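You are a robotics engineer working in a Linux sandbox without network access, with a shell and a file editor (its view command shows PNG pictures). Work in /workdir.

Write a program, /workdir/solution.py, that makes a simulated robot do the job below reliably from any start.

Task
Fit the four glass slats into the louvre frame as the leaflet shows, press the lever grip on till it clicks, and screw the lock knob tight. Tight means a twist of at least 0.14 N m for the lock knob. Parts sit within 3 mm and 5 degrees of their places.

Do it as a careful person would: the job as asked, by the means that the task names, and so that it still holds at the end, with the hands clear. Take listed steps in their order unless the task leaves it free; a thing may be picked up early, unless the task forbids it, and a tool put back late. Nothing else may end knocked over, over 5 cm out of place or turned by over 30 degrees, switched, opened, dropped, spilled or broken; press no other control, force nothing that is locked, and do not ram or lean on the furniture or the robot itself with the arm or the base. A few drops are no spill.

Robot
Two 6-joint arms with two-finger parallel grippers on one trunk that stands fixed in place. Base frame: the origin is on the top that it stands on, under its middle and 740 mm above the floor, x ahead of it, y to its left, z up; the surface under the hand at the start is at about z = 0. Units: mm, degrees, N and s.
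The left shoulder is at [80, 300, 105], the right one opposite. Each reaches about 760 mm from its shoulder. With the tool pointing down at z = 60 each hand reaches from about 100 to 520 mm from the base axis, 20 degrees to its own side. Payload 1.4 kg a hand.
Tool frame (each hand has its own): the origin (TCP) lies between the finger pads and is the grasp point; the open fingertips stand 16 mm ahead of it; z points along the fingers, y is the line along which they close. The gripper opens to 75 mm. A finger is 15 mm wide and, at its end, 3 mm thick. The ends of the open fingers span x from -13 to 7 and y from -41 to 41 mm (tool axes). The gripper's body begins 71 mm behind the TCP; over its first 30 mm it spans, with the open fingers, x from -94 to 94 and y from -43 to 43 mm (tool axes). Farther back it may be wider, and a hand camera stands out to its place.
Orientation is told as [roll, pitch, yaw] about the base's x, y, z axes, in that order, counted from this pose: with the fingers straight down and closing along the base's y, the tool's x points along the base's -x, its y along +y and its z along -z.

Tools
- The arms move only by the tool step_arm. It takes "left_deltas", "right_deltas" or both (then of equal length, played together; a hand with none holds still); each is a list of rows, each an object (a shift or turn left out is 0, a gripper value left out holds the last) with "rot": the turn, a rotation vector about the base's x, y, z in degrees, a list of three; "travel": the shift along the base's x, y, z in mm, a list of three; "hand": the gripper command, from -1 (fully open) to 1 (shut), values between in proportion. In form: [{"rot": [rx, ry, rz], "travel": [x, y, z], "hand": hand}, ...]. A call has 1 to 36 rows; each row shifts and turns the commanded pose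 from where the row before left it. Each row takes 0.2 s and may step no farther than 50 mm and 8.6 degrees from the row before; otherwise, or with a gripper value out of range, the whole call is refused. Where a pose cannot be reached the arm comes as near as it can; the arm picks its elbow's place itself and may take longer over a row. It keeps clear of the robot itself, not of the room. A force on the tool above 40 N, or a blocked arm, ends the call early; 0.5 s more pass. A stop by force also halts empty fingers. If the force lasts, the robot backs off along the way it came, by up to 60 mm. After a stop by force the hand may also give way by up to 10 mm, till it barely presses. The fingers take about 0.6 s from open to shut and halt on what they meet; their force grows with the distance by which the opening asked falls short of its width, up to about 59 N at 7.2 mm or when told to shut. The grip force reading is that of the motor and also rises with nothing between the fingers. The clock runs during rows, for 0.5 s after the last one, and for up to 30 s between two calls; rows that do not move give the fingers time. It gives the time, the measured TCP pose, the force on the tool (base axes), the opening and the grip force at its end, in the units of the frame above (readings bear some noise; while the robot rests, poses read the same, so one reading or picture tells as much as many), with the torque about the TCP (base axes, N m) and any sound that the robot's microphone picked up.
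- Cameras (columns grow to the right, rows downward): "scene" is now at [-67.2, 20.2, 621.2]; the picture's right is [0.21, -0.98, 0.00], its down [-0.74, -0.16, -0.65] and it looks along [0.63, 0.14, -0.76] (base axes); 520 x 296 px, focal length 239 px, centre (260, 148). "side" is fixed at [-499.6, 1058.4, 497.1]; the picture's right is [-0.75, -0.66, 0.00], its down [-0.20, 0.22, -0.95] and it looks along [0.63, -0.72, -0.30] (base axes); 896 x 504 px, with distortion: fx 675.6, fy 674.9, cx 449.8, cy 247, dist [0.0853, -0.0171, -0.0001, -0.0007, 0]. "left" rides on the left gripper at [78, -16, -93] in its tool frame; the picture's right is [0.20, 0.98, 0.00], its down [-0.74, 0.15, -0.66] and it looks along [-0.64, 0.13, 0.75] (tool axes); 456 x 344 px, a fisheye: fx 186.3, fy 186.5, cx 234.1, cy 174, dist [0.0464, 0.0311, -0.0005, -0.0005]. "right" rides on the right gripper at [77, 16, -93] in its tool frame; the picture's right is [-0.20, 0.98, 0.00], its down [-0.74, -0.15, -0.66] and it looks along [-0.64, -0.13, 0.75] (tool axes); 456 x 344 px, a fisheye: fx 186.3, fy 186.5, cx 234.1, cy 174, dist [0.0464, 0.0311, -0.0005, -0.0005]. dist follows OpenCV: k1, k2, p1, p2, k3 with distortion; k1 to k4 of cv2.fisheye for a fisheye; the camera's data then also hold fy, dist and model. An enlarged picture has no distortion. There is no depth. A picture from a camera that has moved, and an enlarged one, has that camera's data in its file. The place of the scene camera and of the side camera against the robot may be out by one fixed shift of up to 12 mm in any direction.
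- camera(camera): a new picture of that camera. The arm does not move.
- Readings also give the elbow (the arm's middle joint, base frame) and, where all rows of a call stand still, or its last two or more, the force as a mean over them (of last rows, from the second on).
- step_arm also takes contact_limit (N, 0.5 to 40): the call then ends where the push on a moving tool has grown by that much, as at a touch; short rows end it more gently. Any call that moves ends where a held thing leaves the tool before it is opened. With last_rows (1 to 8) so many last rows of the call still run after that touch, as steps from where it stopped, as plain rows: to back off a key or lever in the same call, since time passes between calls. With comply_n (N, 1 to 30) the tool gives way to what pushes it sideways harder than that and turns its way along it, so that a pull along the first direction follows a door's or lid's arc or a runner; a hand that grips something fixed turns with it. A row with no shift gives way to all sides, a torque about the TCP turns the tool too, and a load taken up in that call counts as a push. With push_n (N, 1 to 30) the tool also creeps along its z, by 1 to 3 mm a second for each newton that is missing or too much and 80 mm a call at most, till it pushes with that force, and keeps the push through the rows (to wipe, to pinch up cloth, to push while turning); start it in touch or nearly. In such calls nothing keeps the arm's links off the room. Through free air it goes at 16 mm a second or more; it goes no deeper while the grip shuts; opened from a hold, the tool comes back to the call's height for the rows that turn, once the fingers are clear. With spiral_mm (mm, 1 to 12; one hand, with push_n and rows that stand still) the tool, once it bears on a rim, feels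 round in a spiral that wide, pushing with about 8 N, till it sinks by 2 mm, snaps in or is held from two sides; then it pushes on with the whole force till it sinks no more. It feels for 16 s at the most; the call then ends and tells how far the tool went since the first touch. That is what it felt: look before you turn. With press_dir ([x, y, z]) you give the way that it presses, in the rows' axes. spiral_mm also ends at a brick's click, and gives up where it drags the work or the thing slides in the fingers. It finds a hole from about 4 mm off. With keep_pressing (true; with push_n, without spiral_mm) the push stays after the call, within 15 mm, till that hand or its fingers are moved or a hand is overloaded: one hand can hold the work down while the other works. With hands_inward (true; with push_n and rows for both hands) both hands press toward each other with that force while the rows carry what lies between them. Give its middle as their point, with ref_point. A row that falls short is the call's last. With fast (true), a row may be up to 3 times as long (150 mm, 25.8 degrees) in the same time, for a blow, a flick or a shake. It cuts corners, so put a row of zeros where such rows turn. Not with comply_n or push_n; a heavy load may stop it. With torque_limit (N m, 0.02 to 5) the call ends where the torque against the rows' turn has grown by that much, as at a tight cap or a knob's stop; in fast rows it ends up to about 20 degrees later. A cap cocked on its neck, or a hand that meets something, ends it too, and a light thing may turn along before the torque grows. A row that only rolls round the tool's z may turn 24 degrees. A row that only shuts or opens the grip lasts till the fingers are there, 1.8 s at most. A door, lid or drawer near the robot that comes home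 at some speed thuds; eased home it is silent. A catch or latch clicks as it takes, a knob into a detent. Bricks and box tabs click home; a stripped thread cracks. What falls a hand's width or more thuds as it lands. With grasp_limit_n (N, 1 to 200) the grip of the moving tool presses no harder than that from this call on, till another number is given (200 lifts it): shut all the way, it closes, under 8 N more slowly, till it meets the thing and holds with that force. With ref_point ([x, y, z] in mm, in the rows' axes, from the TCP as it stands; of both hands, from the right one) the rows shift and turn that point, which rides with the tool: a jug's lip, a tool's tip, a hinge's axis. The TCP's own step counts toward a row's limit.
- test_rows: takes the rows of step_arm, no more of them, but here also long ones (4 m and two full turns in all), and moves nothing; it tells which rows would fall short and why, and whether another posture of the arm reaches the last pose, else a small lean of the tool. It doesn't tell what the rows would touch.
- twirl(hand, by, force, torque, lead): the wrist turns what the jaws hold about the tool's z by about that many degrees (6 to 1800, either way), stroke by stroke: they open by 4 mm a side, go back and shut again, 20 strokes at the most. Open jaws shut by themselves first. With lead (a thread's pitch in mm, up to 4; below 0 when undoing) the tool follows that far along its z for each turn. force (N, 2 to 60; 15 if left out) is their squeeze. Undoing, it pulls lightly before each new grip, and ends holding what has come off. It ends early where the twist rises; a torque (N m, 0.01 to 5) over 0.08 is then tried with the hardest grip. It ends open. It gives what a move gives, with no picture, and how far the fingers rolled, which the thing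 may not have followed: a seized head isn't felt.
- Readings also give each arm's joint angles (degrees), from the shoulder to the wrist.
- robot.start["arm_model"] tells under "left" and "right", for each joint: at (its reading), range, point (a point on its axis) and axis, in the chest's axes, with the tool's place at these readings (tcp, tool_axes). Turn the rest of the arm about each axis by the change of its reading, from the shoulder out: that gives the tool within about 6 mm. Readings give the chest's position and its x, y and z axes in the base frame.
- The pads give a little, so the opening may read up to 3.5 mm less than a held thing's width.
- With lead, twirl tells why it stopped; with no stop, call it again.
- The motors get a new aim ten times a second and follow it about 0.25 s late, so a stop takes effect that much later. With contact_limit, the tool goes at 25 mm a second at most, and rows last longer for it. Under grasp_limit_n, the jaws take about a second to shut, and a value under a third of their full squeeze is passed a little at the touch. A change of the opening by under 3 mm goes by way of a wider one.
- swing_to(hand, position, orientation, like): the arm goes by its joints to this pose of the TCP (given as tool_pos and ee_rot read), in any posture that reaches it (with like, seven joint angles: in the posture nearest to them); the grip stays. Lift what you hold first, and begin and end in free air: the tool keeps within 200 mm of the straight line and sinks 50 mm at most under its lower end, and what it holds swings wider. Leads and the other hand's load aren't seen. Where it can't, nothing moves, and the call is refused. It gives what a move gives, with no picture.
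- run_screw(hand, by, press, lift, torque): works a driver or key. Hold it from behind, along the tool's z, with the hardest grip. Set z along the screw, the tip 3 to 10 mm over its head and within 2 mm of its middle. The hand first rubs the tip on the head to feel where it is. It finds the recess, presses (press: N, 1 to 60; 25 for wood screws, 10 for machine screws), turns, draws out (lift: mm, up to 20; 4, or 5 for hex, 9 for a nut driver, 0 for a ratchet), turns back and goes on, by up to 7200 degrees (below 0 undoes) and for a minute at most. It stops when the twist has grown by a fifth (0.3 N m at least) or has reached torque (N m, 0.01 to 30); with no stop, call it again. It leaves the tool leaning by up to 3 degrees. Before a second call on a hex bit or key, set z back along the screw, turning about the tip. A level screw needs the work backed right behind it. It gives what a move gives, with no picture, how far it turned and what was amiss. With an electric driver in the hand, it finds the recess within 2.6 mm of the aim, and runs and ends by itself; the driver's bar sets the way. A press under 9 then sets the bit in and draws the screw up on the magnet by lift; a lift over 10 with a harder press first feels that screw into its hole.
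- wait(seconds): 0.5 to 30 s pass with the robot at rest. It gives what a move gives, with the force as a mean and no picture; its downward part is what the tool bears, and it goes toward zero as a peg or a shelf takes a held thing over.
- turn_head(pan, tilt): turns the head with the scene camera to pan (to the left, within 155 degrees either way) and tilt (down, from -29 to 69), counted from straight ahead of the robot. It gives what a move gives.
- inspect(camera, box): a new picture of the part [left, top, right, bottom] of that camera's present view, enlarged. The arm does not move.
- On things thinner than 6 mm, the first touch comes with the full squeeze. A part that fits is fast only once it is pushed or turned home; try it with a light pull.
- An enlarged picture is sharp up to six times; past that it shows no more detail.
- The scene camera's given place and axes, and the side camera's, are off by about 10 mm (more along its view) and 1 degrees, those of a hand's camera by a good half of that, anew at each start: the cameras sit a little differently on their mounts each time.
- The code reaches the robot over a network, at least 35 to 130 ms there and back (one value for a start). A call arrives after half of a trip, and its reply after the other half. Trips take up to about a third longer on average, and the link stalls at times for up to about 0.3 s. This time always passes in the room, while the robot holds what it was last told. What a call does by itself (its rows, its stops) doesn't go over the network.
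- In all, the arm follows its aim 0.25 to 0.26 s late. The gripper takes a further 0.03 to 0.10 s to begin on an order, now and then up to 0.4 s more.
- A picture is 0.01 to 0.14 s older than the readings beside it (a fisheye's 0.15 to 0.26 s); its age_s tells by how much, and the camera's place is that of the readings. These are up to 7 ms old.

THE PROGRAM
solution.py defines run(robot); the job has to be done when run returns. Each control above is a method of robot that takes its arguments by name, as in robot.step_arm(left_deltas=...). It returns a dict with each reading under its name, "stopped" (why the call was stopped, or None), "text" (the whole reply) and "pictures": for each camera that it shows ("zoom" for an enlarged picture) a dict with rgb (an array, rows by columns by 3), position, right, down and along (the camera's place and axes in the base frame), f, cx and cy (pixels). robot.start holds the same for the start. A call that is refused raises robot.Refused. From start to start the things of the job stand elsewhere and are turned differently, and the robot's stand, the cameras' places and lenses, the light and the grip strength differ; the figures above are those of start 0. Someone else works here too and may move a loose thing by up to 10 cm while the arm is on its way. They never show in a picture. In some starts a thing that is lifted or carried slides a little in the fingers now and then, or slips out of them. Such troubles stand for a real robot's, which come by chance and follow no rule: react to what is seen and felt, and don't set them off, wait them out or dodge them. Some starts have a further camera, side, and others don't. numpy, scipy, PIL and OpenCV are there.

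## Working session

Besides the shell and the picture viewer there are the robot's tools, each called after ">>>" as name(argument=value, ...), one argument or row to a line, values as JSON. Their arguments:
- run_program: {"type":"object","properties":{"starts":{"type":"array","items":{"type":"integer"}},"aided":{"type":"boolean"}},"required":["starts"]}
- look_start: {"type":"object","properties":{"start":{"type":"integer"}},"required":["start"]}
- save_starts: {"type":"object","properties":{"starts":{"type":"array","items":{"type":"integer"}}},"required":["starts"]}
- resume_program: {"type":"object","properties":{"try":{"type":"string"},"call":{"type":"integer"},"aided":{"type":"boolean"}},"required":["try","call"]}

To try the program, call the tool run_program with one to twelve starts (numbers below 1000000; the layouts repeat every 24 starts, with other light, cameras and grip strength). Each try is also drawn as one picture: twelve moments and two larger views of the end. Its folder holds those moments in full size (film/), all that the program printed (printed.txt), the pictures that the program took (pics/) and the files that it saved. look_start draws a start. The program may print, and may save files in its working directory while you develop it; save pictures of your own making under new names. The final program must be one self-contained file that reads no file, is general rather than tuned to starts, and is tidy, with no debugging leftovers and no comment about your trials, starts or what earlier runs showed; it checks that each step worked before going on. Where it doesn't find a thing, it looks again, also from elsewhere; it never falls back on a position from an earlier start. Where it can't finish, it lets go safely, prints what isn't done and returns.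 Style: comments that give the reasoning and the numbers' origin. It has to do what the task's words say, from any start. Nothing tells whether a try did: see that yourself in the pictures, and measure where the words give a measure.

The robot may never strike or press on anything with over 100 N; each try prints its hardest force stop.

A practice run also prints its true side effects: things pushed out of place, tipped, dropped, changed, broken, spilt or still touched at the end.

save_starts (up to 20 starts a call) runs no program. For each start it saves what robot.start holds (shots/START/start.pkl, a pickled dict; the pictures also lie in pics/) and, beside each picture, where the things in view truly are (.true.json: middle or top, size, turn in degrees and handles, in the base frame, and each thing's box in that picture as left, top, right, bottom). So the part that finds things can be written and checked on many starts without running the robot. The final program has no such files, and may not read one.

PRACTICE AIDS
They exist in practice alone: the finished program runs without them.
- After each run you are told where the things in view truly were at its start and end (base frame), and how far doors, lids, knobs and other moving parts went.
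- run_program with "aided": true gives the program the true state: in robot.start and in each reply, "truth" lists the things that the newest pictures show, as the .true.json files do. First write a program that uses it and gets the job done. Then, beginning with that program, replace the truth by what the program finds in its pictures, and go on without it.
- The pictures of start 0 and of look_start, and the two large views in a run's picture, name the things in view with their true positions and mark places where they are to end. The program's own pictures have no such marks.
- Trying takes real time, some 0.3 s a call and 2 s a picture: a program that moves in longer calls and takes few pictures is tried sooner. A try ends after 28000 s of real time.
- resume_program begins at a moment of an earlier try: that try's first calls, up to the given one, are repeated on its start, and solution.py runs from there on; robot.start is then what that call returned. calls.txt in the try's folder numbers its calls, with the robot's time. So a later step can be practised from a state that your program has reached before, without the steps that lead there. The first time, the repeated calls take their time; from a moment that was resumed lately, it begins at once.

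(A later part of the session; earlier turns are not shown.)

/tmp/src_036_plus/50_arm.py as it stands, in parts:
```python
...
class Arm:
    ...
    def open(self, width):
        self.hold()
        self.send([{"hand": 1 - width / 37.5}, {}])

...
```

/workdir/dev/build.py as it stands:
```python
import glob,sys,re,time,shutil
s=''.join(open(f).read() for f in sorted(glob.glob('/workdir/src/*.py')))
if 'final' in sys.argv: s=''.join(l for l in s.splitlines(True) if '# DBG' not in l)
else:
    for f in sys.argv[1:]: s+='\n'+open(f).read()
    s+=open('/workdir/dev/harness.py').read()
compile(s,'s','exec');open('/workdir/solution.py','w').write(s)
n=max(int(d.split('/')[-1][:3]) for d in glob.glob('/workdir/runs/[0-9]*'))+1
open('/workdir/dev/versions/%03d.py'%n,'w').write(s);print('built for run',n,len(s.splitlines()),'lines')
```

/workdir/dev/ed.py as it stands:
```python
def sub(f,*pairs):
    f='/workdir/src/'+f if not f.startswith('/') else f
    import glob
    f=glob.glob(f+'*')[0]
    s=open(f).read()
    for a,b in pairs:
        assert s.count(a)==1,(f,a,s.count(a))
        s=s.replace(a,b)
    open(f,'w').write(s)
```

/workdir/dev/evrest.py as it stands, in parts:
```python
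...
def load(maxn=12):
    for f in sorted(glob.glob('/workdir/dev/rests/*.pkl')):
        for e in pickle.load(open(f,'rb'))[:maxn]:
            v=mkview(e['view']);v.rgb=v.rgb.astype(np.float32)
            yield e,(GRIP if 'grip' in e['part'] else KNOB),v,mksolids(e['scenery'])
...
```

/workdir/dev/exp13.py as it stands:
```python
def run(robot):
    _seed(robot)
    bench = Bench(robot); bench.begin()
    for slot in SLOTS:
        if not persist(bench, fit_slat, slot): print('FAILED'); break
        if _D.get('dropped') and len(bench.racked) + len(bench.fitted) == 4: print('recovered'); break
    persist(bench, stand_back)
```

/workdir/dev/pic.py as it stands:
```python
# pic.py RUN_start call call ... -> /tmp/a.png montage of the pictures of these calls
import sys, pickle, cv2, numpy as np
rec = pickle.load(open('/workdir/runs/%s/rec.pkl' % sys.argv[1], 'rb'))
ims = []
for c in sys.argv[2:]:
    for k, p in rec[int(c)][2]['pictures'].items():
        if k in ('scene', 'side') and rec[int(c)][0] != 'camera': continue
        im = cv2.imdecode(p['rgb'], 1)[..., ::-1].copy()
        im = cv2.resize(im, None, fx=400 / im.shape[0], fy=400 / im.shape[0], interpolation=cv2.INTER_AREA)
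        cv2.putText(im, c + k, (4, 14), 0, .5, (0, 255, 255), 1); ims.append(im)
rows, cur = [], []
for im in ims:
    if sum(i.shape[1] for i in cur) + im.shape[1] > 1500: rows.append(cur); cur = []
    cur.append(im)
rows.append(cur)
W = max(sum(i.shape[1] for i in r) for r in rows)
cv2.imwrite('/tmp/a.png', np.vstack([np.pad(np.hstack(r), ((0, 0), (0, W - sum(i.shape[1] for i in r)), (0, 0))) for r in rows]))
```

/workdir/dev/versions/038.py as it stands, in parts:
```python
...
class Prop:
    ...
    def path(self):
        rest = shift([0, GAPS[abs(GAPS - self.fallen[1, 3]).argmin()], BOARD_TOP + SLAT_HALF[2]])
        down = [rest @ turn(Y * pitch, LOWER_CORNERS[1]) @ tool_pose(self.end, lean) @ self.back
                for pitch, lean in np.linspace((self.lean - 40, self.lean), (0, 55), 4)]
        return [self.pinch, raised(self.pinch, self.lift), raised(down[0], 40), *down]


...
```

```bash
cd /workdir && for r in 055_start181 056_start214; do dev/g $r 'fallen\|scoop \|TROUBLE' 80 220; dev/g $r ' slat ' 200 | tail -4; echo; done
```

```text
30 fallen -250 1335.1 [13.8 -284.8 39.8] [16.1 -284.3 36.3] [0. -0. 1.] 0.9 254 ERR [0.2 -0.3 -0.6]
60 fallen -250 1278.1 [-19.2 -279.6 36.7] [-18.7 -279.9 36.2] [-0.0 -0.0 -1. ] 0.9 230 ERR [0.3 -1. -0.7]
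60 TROUBLE fit_slat Trouble('no slat is in the rack, or lies where it can be picked up')
72 fallen -250 1331.7 [-19.6 -279.4 37.6] [-19.3 -280. 36.5] [-0.0 -0.0 -1. ] 0.9 238 ERR [-0.4 -1. -0.4]
102 fallen -250 1183.9 [-62.8 -275.8 35.9] [-63.2 -276.0 35.7] [0.0 -0.0 -1. ] 0.9 205 ERR [0.8 -1. -1.3]
102 TROUBLE fit_slat Trouble('no slat is in the rack, or lies where it can be picked up')
114 fallen -250 1236.6 [-63.9 -275.7 37.8] [-63.3 -276. 35.8] [0.0 -0. -1. ] 0.9 220 ERR [0.7 -1. -1.1]
145 fallen -250 1036.3 [-88.0 -275.8 36.3] [-88.3 -275.9 35.1] [-0.0 -0. 1. ] 0.9 188 ERR [0.6 -0.9 -1.8]
145 scoop left 30.0 0 [-55. 0. 38.] 55.00
179 slat [-1.8 0.5 -8.6 0.8 -1.6 0.0] 0.9 125 1.0 [-89.7 -291.2 129.3 ] ERR [0.3 -2.3 1.3]
182 slat [-0.3 -0.2 -0.0 -0.3 -0.0 -0.0] 0.9 127 1.0 [-3.3 -137.3 168.6] ERR [1.6 -0.3 -0.4]
186 slat [0.0 -0.2 0.0 -0.1 -0.0 -0.1] 0.9 130 1.0 [0.2 -133.3 162.7] ERR [1.3 -1.3 -0.2]
197 slat [0.1 -0.2 -0.2 0.2 0.0 -0.0] 0.9 53 1.0 [0.1 -133.7 71.7] ERR [0.1 -0.8 -0.2]

30 fallen -250 1558.8 [13.8 -242.5 49.6] [15.6 -240.9 47.7] [-0. 0.5 -0.8] 1.0 225 ERR [-0.4 -1. 0.7]
74 fallen -250 1637.5 [5.7 -241.4 48.5] [6.6 -240.9 47.6] [0. -0.5 0.8] 1.0 232 ERR [-0.4 -0.9 0.6]
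74 TROUBLE fit_slat Trouble('no slat is in the rack, or lies where it can be picked up')
86 fallen -250 1638.8 [5.5 -242.0 48.7] [6.7 -240.9 47.5] [0. -0.5 0.8] 1.0 229 ERR [-0.3 -1. 0.6]
115 fallen -250 1683.1 [-6.2 -242.6 50.1] [-4.8 -241.2 48.0] [-0.0 0.5 -0.8] 0.9 219 ERR [0.1 -1.2 1.1]
115 TROUBLE fit_slat Trouble('no slat is in the rack, or lies where it can be picked up')
127 fallen -250 1710.5 [-7.0 -242.9 50.6] [-5.0 -241.3 48.1] [0.0 -0.5 0.8] 0.9 228 ERR [-0. -1.3 1.1]
161 fallen -250 1724.8 [-18.9 -243.5 51.2] [-17.1 -241.2 48.0] [-0.0 0.5 -0.8] 0.9 223 ERR [-0.1 -1.2 1.1]
161 TROUBLE fit_slat Trouble('no slat is in the rack, or lies where it can be picked up')
74 TROUBLE fit_slat Trouble('no slat is in the rack, or lies where it can be picked up')
115 TROUBLE fit_slat Trouble('no slat is in the rack, or lies where it can be picked up')
161 TROUBLE fit_slat Trouble('no slat is in the rack, or lies where it can be picked up')
```

```bash
cd /workdir && dev/g 056_start214 'creep\|scooping' 400 170 | awk '$1>=42 && $1<=62' | cut -c1-120; echo; dev/g 055_start181 'creep' 400 170 | awk '$1>=38 && $1<=52' | cut -c1-120
```

```text
46 creep [132.7 -250. 137.7] [1.9 0.2 2.9] [-0.1 -0.0 -0.4 -0.0 -0.1 -0.1] [-2.3 1.8 -1.1]
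48 creep [132.7 -250. 102.7] [1.1 -0.9 -1.0] [0.0 0.6 -0.8 0.3 0.2 0.1] [1.8 -2. 1. ]
50 creep [132.7 -250. 47.7] [0.5 -0.4 2.7] [0.0 -0.0 -0.5 0.4 0.1 0.1] [0.5 -1.2 -0.4]
51 creep [132.7 -250. 47.7] [-0.0 -2.2 2.2] [0.2 0.1 -0.7 0.5 0.1 0.1] [-0.3 0. 0.4]
52 creep [132.7 -250. 47.7] [0.3 -0.9 -0.9] [0.0 0.0 0.1 -0.4 -0.0 -0.0] [-1.1 0.4 -1.1]
53 creep [132.7 -250. 47.7] [0.8 -1.2 2.5 ] [0.0 -0.0 -0.4 0.1 -0.1 -0.1] [2.5 -2.4 0.3]
54 creep [120.7 -249.2 46.2] [8.3 -3.1 4.2] [-0.1 0.4 -1.0 -1.2 0.5 -0.1] [4.2 -0.8 0.3]
54 scooping [(array([16., -240., 47.]), 60, -90.0)]
55 creep [108.7 -247.8 44.5] [15.5 -5.4 9.7] [-0.3 0.3 -1.1 -2.9 1.0 -0.2] [4.3 -2.7 1.9]
55 scooping [(array([16., -240., 47.]), 60, -90.0)]
56 creep [96.6 -245.8 40.6] [23.1 -7.8 16.5] [-0.6 -0.1 -0.8 -5.2 1.5 -0.0] [4.8 -1.4 1. ]
56 scooping [(array([15., -240., 47.]), 60, -90.0)]
57 creep [84.6 -243.6 34.9] [30.8 -10.0 23.6 ] [-1.0 -0.6 -0.5 -7.5 1.4 -0.3 ] [5.9 -2. 0.9]
57 scooping [(array([12., -240., 47.]), 60, -90.0)]
58 creep [72.6 -241.4 28.4] [35.8 -12.9 31.4] [-1.0 -0.7 -1.3 -8.0 2.4 -0.3] [6.3 -1.5 1.6]
58 scooping [(array([8., -240., 47.]), 60, -90.0)]
59 creep [60.6 -238.8 21.1] [42.8 -16.7 40.2] [-1.1 -0.8 -2.4 -8.6 3.0 -0.2] [7.6 -2.1 2.6]
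59 scooping [(array([7., -240., 47.]), 60, -90.0)]
62 creep [107.3 -253.5 163.6] [0.3 0.0 -2.0] [0. -0.1 0.7 -0.8 0.1 0.0] [-0.8 2.1 -1.6]

38 creep [134.7 -293. 36.3] [1.0 0.4 0.0] [-0.0 0.1 -0.2 -0.0 -0.0 0.0] [-0.1 -0.7 0.2]
39 creep [134.7 -293. 36.3] [0.0 -0.0 -0.9] [0. 0.0 0.0 -0.1 -0.0 -0.1] [0.6 0.1 0.6]
40 creep [122.7 -292.9 36.9] [-1.2 1.1 -4.7] [0.2 0.8 -0.3 0.3 0.2 0.2 ] [0.6 -0.1 -0.2]
41 creep [110.7 -293.6 39.4] [4.7 0.6 -1.4] [0.0 0.4 -0.2 -0.9 0.3 -0.0] [-0.7 -0.5 -1.2]
42 creep [98.7 -293.6 38.5] [11.2 0.2 1.8] [-0.1 0.3 -0.6 -1.8 0.8 -0.2] [3.3 1. -0.6]
43 creep [86.7 -293.4 36.1] [17.3 -0.1 6.1] [-0.3 0.3 -1.3 -2.3 1.2 -0.5] [3.8 0.4 1.6]
44 creep [74.7 -293.0 32.5] [24.1 -0.2 10.8] [-0.5 -0.1 -1.3 -3.6 1.6 -0.7] [4.4 1.3 2.4]
45 creep [62.7 -292.8 28.3] [28.6 0.4 16.2] [-0.5 -0.7 -1.4 -4.4 2.2 -0.7] [4.8 0.5 3.3]
46 creep [50.7 -293.2 23.4] [32.8 0.9 20.8] [-0.6 -1.3 -1.4 -5.1 2.4 -0.9] [2.5 0.3 2.7]
47 creep [38.7 -293.6 18.6] [42.1 2.1 25.4 ] [-0.7 -1.2 -1.9 -6.6 3.1 -1.3] [4.8 -0.8 5.3]
48 creep [26.7 -294.5 14.0] [48.0 4.0 29.7] [-0.6 -1.6 -2.0 -7.8 3.9 -1.2] [4.9 -1.8 5.6]
51 creep [77.9 -290. 145.6] [0.0 1.3 -4.6] [0.2 0.0 1.0 -1.1 0.0 -0. ] [-0.5 -0.9 0.3]
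```

```bash
cd /workdir && cat > /tmp/e.py <<'EOF'
import sys; sys.path.insert(0,'dev')
from ed import sub
sub('75',
('''[:3, 3] * [1, 0.6, 0.6], -12, 12)
''','''[:3, 3] * [1, 0.6, 0], -12, 12)  # bearing down would add drag
'''))
EOF
python3 /tmp/e.py && python3 dev/build.py dev/drop.py dev/exp13.py
```

```text
built for run 57 2082 lines
```

>>> run_program(
  starts=[216,217,218,219,220,221,222,223,225,226,227,228],
  aided=true,
)

```text
start 216: the program ran to its end; ended at 1584 s after 566 calls; force stops 1, the hardest at 40 N; side effects: none; picture: runs/057_start216/film.png
truly, at the start (base frame, mm): glass slat middle [365.0, -60.0, 62.0], turned -90.0 degrees; glass slat middle [365.0, -103.0, 62.0], turned -90.0 degrees; glass slat middle [365.0, -146.0, 62.0], turned -90.0 degrees; glass slat middle [365.0, -189.0, 62.0], turned -90.0 degrees; lever grip middle [250.0, 520.0, 10.0], turned 179.0 degrees; lock knob middle [318.0, 512.0, 13.0], turned -46.0 degrees; louvre frame middle [365.0, 190.0, 68.0], turned -90.0 degrees; louvre work board middle [385.0, 140.0, 17.0], turned -90.0 degrees; louvre leaflet middle [679.0, 128.0, 133.0], turned -92.0 degrees
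truly, at the end (base frame, mm): glass slat middle [364.0, 145.0, 72.0], turned 90.0 degrees; glass slat middle [363.0, 323.0, 72.0], turned -90.0 degrees; glass slat middle [364.0, 234.0, 72.0], turned -90.0 degrees; glass slat middle [365.0, -189.0, 62.0], turned -90.0 degrees; lever grip middle [250.0, 520.0, 10.0], turned 179.0 degrees; lock knob middle [318.0, 512.0, 13.0], turned -48.0 degrees; louvre frame middle [365.0, 190.0, 68.0], turned -90.0 degrees
Trouble: dropped on purpose
Trouble: the fingers have not shut on the slat
Trouble: the fingers have not shut on the slat
Trouble: the left arm stopped in row 7 (left hand): the force on the tool passed its limit at 40 N (the readings are from after the stop); the commanded pose is now the measured one
Trouble: the fingers have not shut on the slat
Trouble: the fingers have not shut on the slat
Trouble: the fingers have not shut on the slat
Trouble: the fingers are held up at the fallen slat
recovered

start 217: the program ran to its end; ended at 253 s after 102 calls; force stops 0; side effects: none; picture: runs/057_start217/film.png
truly, at the start (base frame, mm): glass slat middle [365.0, -60.0, 62.0], turned -90.0 degrees; glass slat middle [365.0, -103.0, 62.0], turned -90.0 degrees; glass slat middle [365.0, -146.0, 62.0], turned -90.0 degrees; glass slat middle [365.0, -189.0, 62.0], turned -90.0 degrees; lever grip middle [381.0, 444.0, 32.0], turned -115.0 degrees; lock knob middle [437.0, 516.0, 13.0], turned -179.0 degrees; louvre frame middle [365.0, 190.0, 68.0], turned -90.0 degrees; stove work board middle [425.0, -240.0, -239.0], turned 0.0 degrees; louvre work board middle [385.0, 140.0, 17.0], turned -90.0 degrees
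truly, at the end (base frame, mm): glass slat middle [363.0, 323.0, 72.0], turned -90.0 degrees; glass slat middle [366.0, 234.0, 72.0], turned -90.0 degrees; glass slat middle [365.0, -146.0, 62.0], turned -90.0 degrees; glass slat middle [365.0, -189.0, 62.0], turned -90.0 degrees; lever grip middle [381.0, 444.0, 32.0], turned -115.0 degrees; lock knob middle [437.0, 516.0, 13.0], turned -179.0 degrees; louvre frame middle [365.0, 190.0, 68.0], turned -90.0 degrees
Trouble: dropped on purpose
recovered

start 218: the program ran to its end; ended at 352 s after 138 calls; force stops 0; side effects: none; picture: runs/057_start218/film.png
truly, at the start (base frame, mm): glass slat middle [365.0, -60.0, 62.0], turned -90.0 degrees; glass slat middle [365.0, -103.0, 62.0], turned -90.0 degrees; glass slat middle [365.0, -146.0, 62.0], turned -90.0 degrees; glass slat middle [365.0, -189.0, 62.0], turned -90.0 degrees; lever grip middle [311.0, 522.0, 20.0], turned 42.0 degrees; lock knob middle [286.0, 472.0, 21.0], turned 57.0 degrees; stove work board middle [425.0, -240.0, -239.0], turned 0.0 degrees; louvre frame middle [365.0, 190.0, 68.0], turned -90.0 degrees; tambi press work board middle [425.0, 520.0, -235.0], turned 0.0 degrees; louvre work board middle [385.0, 140.0, 17.0], turned -90.0 degrees
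truly, at the end (base frame, mm): glass slat middle [365.0, 323.0, 72.0], turned -90.0 degrees; glass slat middle [364.0, 234.0, 72.0], turned -90.0 degrees; glass slat middle [363.0, 146.0, 72.0], turned -90.0 degrees; glass slat middle [365.0, -189.0, 62.0], turned -90.0 degrees; lever grip middle [311.0, 522.0, 20.0], turned 42.0 degrees; lock knob middle [286.0, 472.0, 21.0], turned 57.0 degrees; louvre frame middle [365.0, 190.0, 68.0], turned -90.0 degrees
Trouble: dropped on purpose
recovered

start 219: the program ran to its end; ended at 331 s after 135 calls; force stops 0; side effects: none; picture: runs/057_start219/film.png
truly, at the start (base frame, mm): glass slat middle [365.0, -60.0, 62.0], turned -90.0 degrees; glass slat middle [365.0, -103.0, 62.0], turned -90.0 degrees; glass slat middle [365.0, -146.0, 62.0], turned -90.0 degrees; glass slat middle [365.0, -189.0, 62.0], turned -90.0 degrees; lever grip middle [252.0, 455.0, 32.0], turned -158.0 degrees; lock knob middle [346.0, 519.0, 9.0], turned -40.0 degrees; louvre frame middle [365.0, 190.0, 68.0], turned -90.0 degrees; louvre work board middle [385.0, 140.0, 17.0], turned -90.0 degrees
truly, at the end (base frame, mm): glass slat middle [367.0, 323.0, 72.0], turned -90.0 degrees; glass slat middle [365.0, -103.0, 62.0], turned -90.0 degrees; glass slat middle [365.0, -146.0, 62.0], turned -90.0 degrees; glass slat middle [365.0, -189.0, 62.0], turned -90.0 degrees; lever grip middle [252.0, 455.0, 32.0], turned -158.0 degrees; lock knob middle [346.0, 519.0, 9.0], turned -40.0 degrees; louvre frame middle [365.0, 190.0, 68.0], turned -90.0 degrees
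Trouble: dropped on purpose
Trouble: the fingers have not shut on the slat
recovered

start 220: the program ran to its end; ended at 679 s after 316 calls; force stops 0; side effects: none; picture: runs/057_start220/film.png
truly, at the start (base frame, mm): glass slat middle [315.0, 40.0, 62.0], turned -90.0 degrees; glass slat middle [315.0, -3.0, 62.0], turned -90.0 degrees; glass slat middle [315.0, -46.0, 62.0], turned -90.0 degrees; glass slat middle [315.0, -89.0, 62.0], turned -90.0 degrees; lever grip middle [195.0, 564.0, 32.0], turned 35.0 degrees; lock knob middle [338.0, 521.0, 21.0], turned -21.0 degrees; louvre frame middle [315.0, 290.0, 68.0], turned -90.0 degrees; louvre work board middle [335.0, 240.0, 17.0], turned -90.0 degrees; louvre leaflet middle [625.0, 259.0, 133.0], turned -89.0 degrees; canoe work board middle [375.0, 240.0, -189.0], turned 0.0 degrees; stove work board middle [375.0, -140.0, -239.0], turned 0.0 degrees
truly, at the end (base frame, mm): glass slat middle [316.0, 423.0, 72.0], turned -90.0 degrees; glass slat middle [313.0, 335.0, 72.0], turned -90.0 degrees; glass slat middle [315.0, -46.0, 62.0], turned -90.0 degrees; glass slat middle [315.0, -89.0, 62.0], turned -90.0 degrees; lever grip middle [195.0, 564.0, 32.0], turned 35.0 degrees; lock knob middle [338.0, 521.0, 21.0], turned -21.0 degrees; louvre frame middle [315.0, 290.0, 68.0], turned -90.0 degrees; louvre work board middle [335.0, 240.0, 17.0], turned -90.0 degrees
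Trouble: dropped on purpose
Trouble: the fingers are held up at the fallen slat
Trouble: the fingers have not shut on the slat
Trouble: the fingers are held up at the fallen slat
recovered

start 221: the program ran to its end; ended at 474 s after 185 calls; force stops 0; side effects: none; picture: runs/057_start221/film.png
truly, at the start (base frame, mm): glass slat middle [365.0, -160.0, 62.0], turned -90.0 degrees; glass slat middle [365.0, -203.0, 62.0], turned -90.0 degrees; glass slat middle [365.0, -246.0, 62.0], turned -90.0 degrees; glass slat middle [365.0, -290.0, 62.0], turned -90.0 degrees; lever grip middle [338.0, 415.0, 20.0], turned 159.0 degrees; lock knob middle [277.0, 427.0, 9.0], turned 122.0 degrees; louvre work board middle [385.0, 40.0, 17.0], turned -90.0 degrees; stove tank middle [425.0, -360.0, -199.0], turned 0.0 degrees; stove work board middle [425.0, -340.0, -239.0], turned 0.0 degrees; louvre frame middle [365.0, 90.0, 68.0], turned -90.0 degrees; tambi press work board middle [425.0, 420.0, -235.0], turned 0.0 degrees; pot support middle [180.0, -290.0, -231.0], turned 0.0 degrees; louvre leaflet middle [675.0, 64.0, 133.0], turned -91.0 degrees
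truly, at the end (base frame, mm): glass slat middle [365.0, 223.0, 72.0], turned -90.0 degrees; glass slat middle [366.0, 134.0, 72.0], turned -90.0 degrees; glass slat middle [364.0, 45.0, 72.0], turned -90.0 degrees; glass slat middle [364.0, -43.0, 72.0], turned -90.0 degrees; lever grip middle [338.0, 415.0, 20.0], turned 159.0 degrees; lock knob middle [277.0, 427.0, 9.0], turned 122.0 degrees
Trouble: dropped on purpose
recovered

start 222: the program ran to its end; ended at 307 s after 117 calls; force stops 0; side effects: none; picture: runs/057_start222/film.png
truly, at the start (base frame, mm): glass slat middle [315.0, -110.0, 62.0], turned -90.0 degrees; glass slat middle [315.0, -153.0, 62.0], turned -90.0 degrees; glass slat middle [315.0, -196.0, 62.0], turned -90.0 degrees; glass slat middle [315.0, -239.0, 62.0], turned -90.0 degrees; lever grip middle [225.0, 477.0, 20.0], turned -4.0 degrees; lock knob middle [363.0, 493.0, 9.0], turned -56.0 degrees; louvre frame middle [315.0, 140.0, 68.0], turned -90.0 degrees; louvre leaflet middle [635.0, 117.0, 133.0], turned -90.0 degrees; louvre work board middle [335.0, 90.0, 17.0], turned -90.0 degrees
truly, at the end (base frame, mm): glass slat middle [315.0, 273.0, 72.0], turned -90.0 degrees; glass slat middle [316.0, 184.0, 72.0], turned -90.0 degrees; glass slat middle [315.0, -196.0, 62.0], turned -90.0 degrees; glass slat middle [315.0, -239.0, 62.0], turned -90.0 degrees; lever grip middle [225.0, 477.0, 20.0], turned -4.0 degrees; lock knob middle [363.0, 493.0, 9.0], turned -56.0 degrees; louvre frame middle [315.0, 140.0, 68.0], turned -90.0 degrees
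Trouble: dropped on purpose
recovered

start 223: the program ran to its end; ended at 319 s after 130 calls; force stops 0; side effects: none; picture: runs/057_start223/film.png
truly, at the start (base frame, mm): glass slat middle [315.0, -60.0, 62.0], turned -90.0 degrees; glass slat middle [315.0, -103.0, 62.0], turned -90.0 degrees; glass slat middle [315.0, -146.0, 62.0], turned -90.0 degrees; glass slat middle [315.0, -189.0, 62.0], turned -90.0 degrees; lever grip middle [398.0, 520.0, 10.0], turned -178.0 degrees; lock knob middle [424.0, 443.0, 21.0], turned -136.0 degrees; louvre frame middle [315.0, 190.0, 68.0], turned -90.0 degrees; louvre work board middle [335.0, 140.0, 17.0], turned -90.0 degrees; louvre leaflet middle [632.0, 114.0, 133.0], turned -90.0 degrees; stove work board middle [375.0, -240.0, -239.0], turned 0.0 degrees; canoe work board middle [375.0, 140.0, -189.0], turned 0.0 degrees; press stand middle [375.0, 510.0, -215.0], turned 0.0 degrees; tambi press work board middle [375.0, 520.0, -235.0], turned 0.0 degrees
truly, at the end (base frame, mm): glass slat middle [316.0, 324.0, 72.0], turned -90.0 degrees; glass slat middle [316.0, 235.0, 72.0], turned -90.0 degrees; glass slat middle [314.0, 146.0, 72.0], turned -90.0 degrees; glass slat middle [315.0, -189.0, 62.0], turned -90.0 degrees; lever grip middle [398.0, 520.0, 10.0], turned -179.0 degrees; lock knob middle [424.0, 443.0, 21.0], turned -136.0 degrees; louvre frame middle [315.0, 190.0, 68.0], turned -90.0 degrees; press barrel middle [225.0, 550.0, -200.0], turned 0.0 degrees; press lid middle [115.0, 560.0, -229.0], turned 0.0 degrees
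Trouble: dropped on purpose
recovered

start 225: the program ran to its end; ended at 340 s after 130 calls; force stops 0; side effects: none; picture: runs/057_start225/film.png
truly, at the start (base frame, mm): glass slat middle [315.0, -10.0, 62.0], turned -90.0 degrees; glass slat middle [315.0, -53.0, 62.0], turned -90.0 degrees; glass slat middle [315.0, -96.0, 62.0], turned -90.0 degrees; glass slat middle [315.0, -139.0, 62.0], turned -90.0 degrees; lever grip middle [401.0, 575.0, 20.0], turned -35.0 degrees; lock knob middle [245.0, 525.0, 21.0], turned -103.0 degrees; louvre frame middle [315.0, 240.0, 68.0], turned -90.0 degrees; louvre work board middle [335.0, 190.0, 17.0], turned -90.0 degrees; louvre leaflet middle [626.0, 157.0, 133.0], turned -90.0 degrees
truly, at the end (base frame, mm): glass slat middle [315.0, 373.0, 72.0], turned -90.0 degrees; glass slat middle [314.0, 285.0, 72.0], turned -90.0 degrees; glass slat middle [314.0, 195.0, 72.0], turned -90.0 degrees; glass slat middle [315.0, -139.0, 62.0], turned -90.0 degrees; lever grip middle [401.0, 575.0, 20.0], turned -35.0 degrees; lock knob middle [245.0, 525.0, 21.0], turned -103.0 degrees; louvre frame middle [315.0, 240.0, 68.0], turned -90.0 degrees; louvre work board middle [335.0, 190.0, 17.0], turned -90.0 degrees
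Trouble: dropped on purpose
recovered

start 226: the program ran to its end; ended at 338 s after 130 calls; force stops 0; side effects: none; picture: runs/057_start226/film.png
truly, at the start (base frame, mm): glass slat middle [365.0, 40.0, 62.0], turned -90.0 degrees; glass slat middle [365.0, -3.0, 62.0], turned -90.0 degrees; glass slat middle [365.0, -46.0, 62.0], turned -90.0 degrees; glass slat middle [365.0, -89.0, 62.0], turned -90.0 degrees; lever grip middle [276.0, 622.0, 20.0], turned -42.0 degrees; lock knob middle [363.0, 635.0, 9.0], turned 121.0 degrees; louvre frame middle [365.0, 290.0, 68.0], turned -90.0 degrees; louvre work board middle [385.0, 240.0, 17.0], turned -90.0 degrees; louvre leaflet middle [677.0, 210.0, 133.0], turned -92.0 degrees; stove tank middle [425.0, -160.0, -199.0], turned 0.0 degrees; canoe work board middle [425.0, 240.0, -189.0], turned 0.0 degrees; stove work board middle [425.0, -140.0, -239.0], turned 0.0 degrees; mast block middle [155.0, 305.0, -234.0], turned 0.0 degrees
truly, at the end (base frame, mm): glass slat middle [365.0, 423.0, 72.0], turned -90.0 degrees; glass slat middle [364.0, 335.0, 72.0], turned -90.0 degrees; glass slat middle [364.0, 246.0, 72.0], turned -90.0 degrees; glass slat middle [365.0, -89.0, 62.0], turned -90.0 degrees; lever grip middle [276.0, 622.0, 20.0], turned -42.0 degrees; lock knob middle [363.0, 635.0, 9.0], turned 121.0 degrees; louvre frame middle [365.0, 290.0, 68.0], turned -90.0 degrees; louvre work board middle [385.0, 240.0, 17.0], turned -90.0 degrees
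Trouble: dropped on purpose
recovered

start 227: the program ran to its end; ended at 500 s after 191 calls; force stops 0; side effects: none; picture: runs/057_start227/film.png
truly, at the start (base frame, mm): glass slat middle [315.0, -160.0, 62.0], turned -90.0 degrees; glass slat middle [315.0, -203.0, 62.0], turned -90.0 degrees; glass slat middle [314.0, -246.0, 62.0], turned -90.0 degrees; glass slat middle [315.0, -291.0, 62.0], turned -90.0 degrees; lever grip middle [405.0, 418.0, 20.0], turned -179.0 degrees; lock knob middle [195.0, 355.0, 21.0], turned -49.0 degrees; louvre frame middle [315.0, 90.0, 68.0], turned -90.0 degrees; louvre work board middle [335.0, 40.0, 17.0], turned -90.0 degrees; louvre leaflet middle [615.0, 40.0, 133.0], turned -90.0 degrees
truly, at the end (base frame, mm): glass slat middle [313.0, 224.0, 72.0], turned -90.0 degrees; glass slat middle [314.0, 134.0, 72.0], turned -90.0 degrees; glass slat middle [329.0, -249.0, 48.0], turned -90.0 degrees; glass slat middle [290.0, -290.0, 84.0], turned -90.0 degrees; lever grip middle [405.0, 418.0, 20.0], turned -179.0 degrees; lock knob middle [195.0, 355.0, 21.0], turned -49.0 degrees
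Trouble: dropped on purpose
Trouble: the fingers are held up at the fallen slat
Trouble: the right arm has no clear way
Trouble: the right arm has no clear way
Trouble: the right arm has no clear way
Trouble: the right arm has no clear way
Trouble: the right arm has no clear way
Trouble: the right arm has no clear way
Trouble: the right arm has no clear way
Trouble: the right arm has no clear way
Trouble: the right arm has no clear way
Trouble: the right arm has no clear way
Trouble: the right arm has no clear way
Trouble: the right arm has no clear way
FAILED

start 228: the program ran to its end; ended at 486 s after 189 calls; force stops 0; side effects: none; picture: runs/057_start228/film.png
truly, at the start (base frame, mm): glass slat middle [365.0, -60.0, 62.0], turned -90.0 degrees; glass slat middle [365.0, -103.0, 62.0], turned -90.0 degrees; glass slat middle [365.0, -146.0, 62.0], turned -90.0 degrees; glass slat middle [365.0, -189.0, 62.0], turned -90.0 degrees; lever grip middle [228.0, 434.0, 32.0], turned -9.0 degrees; lock knob middle [352.0, 539.0, 9.0], turned -52.0 degrees; louvre frame middle [365.0, 190.0, 68.0], turned -90.0 degrees; louvre work board middle [385.0, 140.0, 17.0], turned -90.0 degrees
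truly, at the end (base frame, mm): glass slat middle [367.0, 323.0, 72.0], turned -90.0 degrees; glass slat middle [364.0, 235.0, 72.0], turned -90.0 degrees; glass slat middle [364.0, 145.0, 72.0], turned -90.0 degrees; glass slat middle [366.0, 56.0, 72.0], turned -90.0 degrees; lever grip middle [228.0, 434.0, 32.0], turned -9.0 degrees; lock knob middle [352.0, 539.0, 9.0], turned -52.0 degrees; louvre frame middle [365.0, 190.0, 68.0], turned -90.0 degrees
Trouble: dropped on purpose
recovered
```

```bash
cd /workdir && dev/g 057_start216 'DROP\|fallen\|scoop \|TROUBLE' 60 170; echo; dev/g 057_start227 'DROP\|fallen\|scoop \|TROUBLE\|plan\|width' 22 170; for s in 217 218 219 220 221 222 223 225 226 228; do echo $s; dev/g 057_start$s 'fallen\|scoop ' 10 130; done
```

```text
28 DROP 0 100.7 [-8.6 -206.7 213.3]
28 TROUBLE fit_slat Trouble('dropped on purpose')
40 fallen -250 1019.2 [-5.3 -249.6 40.0] [-3.7 -249.3 38.4] [-0. -0.3 -0.9] 0.9 126 ERR [0.3 -5.4 1.5]
77 fallen -250 1185.1 [-4.7 -244.8 38.2] [-3.7 -244.1 37.0] [0. 0.3 0.9] 0.9 206 ERR [0.3 -1.1 0.1]
119 fallen -250 1474.0 [-11.1 -251.5 42.6] [-10.5 -251.4 40.9] [-0.0 -0.4 -0.9] 0.9 281 ERR [-0.5 -0.5 -0. ]
119 scoop left 50.0 18 [-55. 0. 38.] 55.00
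138 TROUBLE fit_slat Trouble('the fingers have not shut on the slat')
153 fallen -250 1422.8 [-7.7 -247.8 39.8] [-7.1 -247.6 37.4] [-0. 0.3 0.9] 0.9 278 ERR [0.8 0.4 -1.5]
179 fallen -250 1518.8 [-13.3 -256.2 44.5] [-12.8 -256.0 43.0] [0.0 0.4 0.9] 0.9 279 ERR [0.2 -0.1 0.1]
179 scoop left 50.0 18 [-55. 0. 38.] 55.00
200 TROUBLE fit_slat Trouble('the fingers have not shut on the slat')
229 fallen -250 1688.9 [-11.8 -256.1 37.4] [-10.0 -256.3 32.9] [-0.0 0.0 1. ] 0.8 246 ERR [1. -0.4 -4. ]
283 fallen -250 1679.4 [-12.2 -255.9 39.3] [-10.5 -255.9 36.9] [0.0 -0.0 1. ] 0.9 300 ERR [0.5 0. -0.1]
314 fallen -250 1445.4 [-86.6 -261.2 40.0] [-86.2 -261.2 36.6] [-0. 0.0 -1. ] 1.0 242 ERR [0.8 -0.3 -0.3]
314 scoop left 50.0 18 [-55. 0. 38.] 45.00
328 TROUBLE fit_slat Trouble('the left arm stopped in row 7 (left hand): the force on the tool passed its limit at 40 N (the readings are from after the stop); the comman
343 fallen -250 1529.1 [-86.3 -261.3 40.4 ] [-86.6 -261. 36.6] [-0. -0.0 1. ] 1.0 255 ERR [0.3 0. -0.3]
343 scoop left 50.0 18 [-55. 0. 38.] 55.00
364 TROUBLE fit_slat Trouble('the fingers have not shut on the slat')
391 fallen -250 1442.8 [-88.1 -263.9 41.9] [-87.9 -263.8 36.6] [0.0 -0.0 1. ] 0.9 238 ERR [-0.9 1.2 -0.3]
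391 scoop left 50.0 18 [-55. 0. 38.] 45.00
420 TROUBLE fit_slat Trouble('the fingers have not shut on the slat')
435 fallen -250 1475.2 [-88.7 -266.3 39.7] [-88.5 -265.7 36.0] [-0. -0.0 1. ] 1.0 246 ERR [-0.5 0.3 -0.9]
435 scoop left 40.0 9 [-55. 0. 38.] 55.00
453 TROUBLE fit_slat Trouble('the fingers have not shut on the slat')
480 fallen -250 1331.8 [-89.6 -275.4 39.4] [-89.1 -275.5 36.1] [0.0 -0. 1. ] 1.0 221 ERR [-0.1 0.4 -0.8]
480 scoop left 40.0 9 [-45. 0. 38.] 55.00
508 TROUBLE fit_slat Trouble('the fingers are held up at the fallen slat')
524 fallen -250 1362.3 [-88.1 -275.6 39.9] [-87.9 -275.6 36.1] [-0. 0. -1.] 1.0 226 ERR [0. -0.6 -0.8]
524 scoop left 30.0 0 [-45. 0. 38.] 55.00

6 plan left -40.0 55.0 [58.3 44.5 125.5 150.7] [23.0 11.7 24.5 8.2] 18.00
17 plan left -40.0 55.0 [60.1 47.3 124.4 149.9] [22.1 14.5 26.5 9.0] 18.00
27 width 4.8 49.60
47 plan right -60.0 60.0 [158.2 147.5 53.1 79.7] [0.7 8.9 5.7 17.1] 26.00
60 plan right -60.0 60.0 [154.5 143.7 48.0 75.5] [4.4 15.2 5.7 19.2] 26.00
68 width 4.8 50.00
92 plan right -30.0 30.0 [136.5 125.8 57.6 86.7] [12.6 20.3 3.9 29.3] 26.00
99 width 4.8 49.80
103 DROP 2 81.3 [6.8 -260.2 187.3]
103 TROUBLE fit_slat Trouble('dropped on purpose')
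115 fallen -250 1084.7 [-1.8 -346.7 79.9] [-2.4 -346.4 82.4 ] [0.0 0.5 0.8] 0.6 163 ERR [-16.5 -6.5 34.4]
127 fallen -60 341.3 [13.1 -340.8 47.8] [14.2 -342.1 47.2] [-0.0 0.6 0.7] 0.9 54 ERR [0.2 -2.2 -0.7]
127 scoop right 40.0 18 [-30. 0. 38.] 35.00
144 TROUBLE fit_slat Trouble('the fingers are held up at the fallen slat')
170 fallen -250 1042.0 [14.2 -338.5 46.5] [13.4 -338.6 49.0] [0.0 0.6 0.7] 0.9 72 ERR [-0.5 0.3 1.1]
170 plan right -20.0 55.0 [154.4 143.5 77.8 100.7] [1.0 4.7 22.7 26.4] 18.00
179 width 4.8 50.00
184 TROUBLE fit_slat Trouble('the right arm has no clear way')
184 TROUBLE recover Trouble('the right arm has no clear way')
184 TROUBLE recover Trouble('the right arm has no clear way')
184 TROUBLE fit_slat Trouble('the right arm has no clear way')
184 TROUBLE recover Trouble('the right arm has no clear way')
217
67 fallen -250 700.5 [15.6 -245.9 47.0] [16.7 -245.3 48.1 ] [-0. 0.6 -0.8] 0.9 185 ERR [-0.2 -1.3 0.1]
67 scoop left 50.0 18 [-30. 0. 38.] 25.00
218
98 fallen -250 374.0 [12.3 -250.2 73.5] [13.8 -247.6 73.7] [0.0 1. -0.0] 0.9 190 ERR [-0.2 -0.6 -0.2]
98 scoop left 0.0 0 [-30. 0. 38.] 25.00
219
41 fallen -250 998.9 [-8.5 -217.8 81.1] [-7.9 -218.0 80.9] [-0. 0.6 -0.7] 0.7 240 ERR [-10.9 1. 13.9]
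41 scoop left 10.0 0 [-30. 0. 38.] 25.00
86 fallen -250 1367.4 [1.1 -244.9 50.3] [1.7 -244.8 50.1] [-0.0 0.6 -0.7] 0.9 199 ERR [-1.3 -0.9 2.2]
86 scoop left 30.0 0 [-30. 0. 38.] 25.00
220
70 fallen -250 0.0 [33.6 348.3 -61.2] [33.6 348.3 -61.2] [0.1 -0.3 0.9] 0.0 0 ERR [32.7 215.4 -133.3]
79 fallen -60 0.0 [68.0 -499.2 -154.6] [68.0 -499.2 -154.6] [0.3 0.5 -0.7] 0.0 0 ERR [68. -120.2 -216.6]
95 fallen -400 450.9 [50.9 -210.9 73.1] [49.0 -210.2 68.5] [-0.0 0.9 -0.3] 0.8 71 ERR [-10. -2.2 8.6]
95 scoop left 10.0 0 [-30. 0. 38.] 25.00
106 TROUBLE fit_slat Trouble('the fingers are held up at the fallen slat')
132 fallen -250 0.0 [-47.1 304.8 -0.2] [-47.1 304.8 -0.2] [-0.4 0.2 0.8] 0.0 0 ERR [-48.2 171.8 -72.2]
141 fallen -60 0.0 [105.2 -151.4 -145.2] [105.2 -151.4 -145.2] [-0.6 0.6 -0.4] 0.0 0 ERR [46.3 56.6 -205.3]
157 fallen -400 470.6 [30.9 -216.1 82.7] [30.8 -215.8 81.2] [-0.0 0.9 -0.2] 0.7 65 ERR [-28.2 -7.8 21.2]
157 scoop left 0.0 0 [-30. 0. 38.] 25.00
188 fallen -250 0.0 [66.6 -28.8 -56.3] [66.6 -28.8 -56.3] [0.1 0.4 0.8] 0.0 0 ERR [6.6 179.1 -115.3]
221
145 fallen -250 346.6 [9.7 -359.8 59.0] [9.5 -358.3 60. ] [-0.0 1. 0. ] 1.0 139 ERR [1.5 -1.4 -2. ]
145 scoop right 0.0 0 [-30. 0. 38.] 35.00
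222
73 fallen -250 278.0 [20.2 -209.2 74.3] [18.1 -205.3 69.7] [0.0 0.9 -0.2] 0.8 154 ERR [0.1 -5.4 1.7]
73 scoop left 0.0 0 [-45. 0. 38.] 55.00
223
95 fallen -250 408.4 [23.3 -228.1 60.2] [22.5 -227.0 60.6] [-0.0 1. -0.0] 0.9 194 ERR [-0.4 -1.1 -1.3]
95 scoop left 0.0 0 [-30. 0. 38.] 35.00
225
93 fallen -250 659.6 [16.0 -313.6 64.7] [16.4 -313.4 62.5] [-0. 1. -0.0] 0.9 171 ERR [-0.6 -0.4 0.6]
93 scoop left 0.0 0 [-45. 0. 38.] 45.00
226
94 fallen -250 335.9 [32.7 -205.4 59.8] [33.4 -206.4 58.6 ] [-0.0 0.9 -0.2] 0.9 217 ERR [0.4 -1.4 -2.4]
94 scoop left 10.0 9 [-30. 0. 38.] 25.00
228
148 fallen -250 1313.1 [21.5 -310.9 38.7] [21.5 -310.5 38.1] [-0.0 -0. -1. ] 0.9 229 ERR [-1.5 0.5 1.2]
148 scoop right 50.0 18 [-30. 0. 38.] 45.00
```

View /workdir/runs/057_start227/film.png

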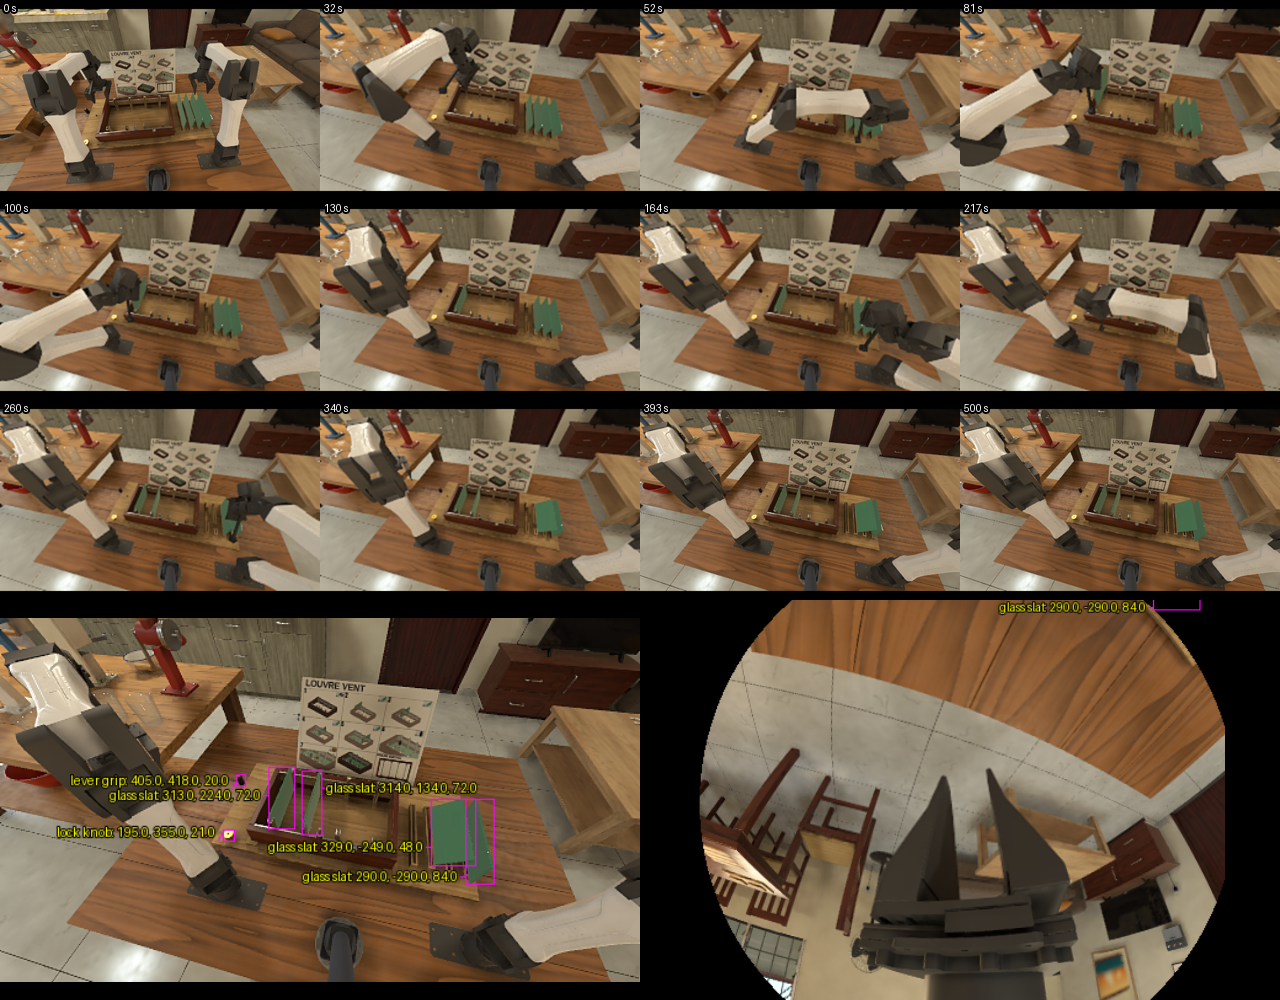

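```bash
cd /workdir && dev/g 057_start227 'creep\| slat \|bear\|TEXT' 900 150 | awk '$1>=178 && $1<=190'; echo; dev/g 057_start216 'creep\|look\|TEXT\|scooping' 2000 200 | awk '$1>=316 && $1<=331'; python3 dev/pic.py 057_start216 328 >/dev/null 2>&1; python3 - <<'EOF'
import pickle
rec=pickle.load(open('/workdir/runs/057_start216/rec.pkl','rb'))
for i in (326,327,328): r=rec[i][2]; print(i,r['left_joint angles'],r['left_elbow'],r['left_tool_pos'],r['left_ft_force'],r['left_moment'],list(r['pictures']))
EOF
```

```text
178 creep [-19.0 -378.2 93.0] [1.2 0.1 0.3 ] [0.1 0.2 0.0 -0.4 0.1 0.0] [0.1 0.3 -0.5]
180 creep [-19.0 -378.2 133.0] [3.6 -0.0 0.2] [-0.0 0.0 0.5 -1.5 0.0 0.2] [-0.6 0. -3.4]
183 slat [0.3 -0.0 2.3 0.1 1.6 0.3] 1.0 131 1.0 [2.0 -378.3 100.0] ERR [3. 1.7 0. ]
184 creep [-19.0 -378.2 153.0] [4.5 0.7 2.4] [0.6 0.4 0.0 -1.4 0.7 0.4 ] [0.4 0.1 -3.5]
185 bear [-0. -0. -4.] (0, 0, 0) [-23.7 -377.3 138.4] 3.7 [0.4 0.1 -0.8] [0.0 0. 0.0]
186 bear [-0. -0. -4.] (0, 0, 0) [-28.6 -378.9 130.8] 3.5 [-0.6 -0.2 -0.5] [-0.0 -0.1 0. ]
187 bear [-0. -0. -4.] (0, 0, 0) [-28.7 -378.8 130.2] 3.6 [-0.5 1.1 1.1] [-0.0 -0.2 0.0]
188 bear (0, 0, 0) (0, 0, 0) [-28.3 -378.8 130.6] 3.6 [-2. 0. 0.1] [-0.0 -0.1 -0.0]
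190 creep [-28.3 -378.8 175.6] [4.2 -0.1 1.5] [-0.2 0.2 0.1 -1.2 -0.1 -0.1] [0.9 0.9 0.1]

320 creep [-139.3 -185.4 133.3 ] [0.5 -0.2 0.4] [-0.1 -0.0 0.0 -0.3 -0.1 -0.2] [-0.1 -1.4 -0.1]
321 look left [4.5 -1.6 -2.5 0.0 -0.2 0.6] 0.8 308 [0.4 0.5 0.3 0.1 0.1 0.0]
322 creep [-139.3 -185.4 83.3 ] [-0.7 -8.1 13.7 ] [0.6 -0.8 -0.7 -1.1 0.0 0.0] [-3.3 -0.1 2.8]
323 creep [-139.3 -185.4 83.3 ] [-1.4 -8.9 13.3] [0.4 -0.8 -0.4 -1.8 -0.5 0.1] [-1.7 0.1 4.2]
324 creep [-139.3 -185.4 83.3 ] [-1.4 -9.1 12.9] [0.4 -0.7 -0.4 -1.8 -0.5 0.2] [-3.9 2. 6.4]
325 creep [-139.3 -185.4 83.3 ] [-1.2 -9.4 12.7] [0.2 -0.7 -0.4 -1.9 -1.0 0.1] [-4.5 2.7 6.6]
326 look left [-1.6 0.7 0.1 0.0 -0.1 -0.2] 0.7 104 [0.4 0.6 0.5 0.1 0.1 0.1 ]
327 TEXT step_arm stops so far: 1, the hardest at 40 N | stopped in row 7 (left hand): the force on the tool passed its limit at 40 N (the readings are from after the stop); the commanded pose is now 
328 TEXT swing_to stops so far: 1, the hardest at 40 N
329 TEXT step_arm stops so far: 1, the hardest at 40 N
330 TEXT step_arm stops so far: 1, the hardest at 40 N
331 TEXT step_arm stops so far: 1, the hardest at 40 N
331 creep [-138.5 -187.1 107.8] [0.7 10.0 -20.7] [-0.5 1.7 1.2 0.8 0.1 -0.2] [0.3 -2.4 -0.5]Traceback (most recent call last):
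  File "<stdin>", line 3, in <module>
KeyError: 'left_joint angles'
```

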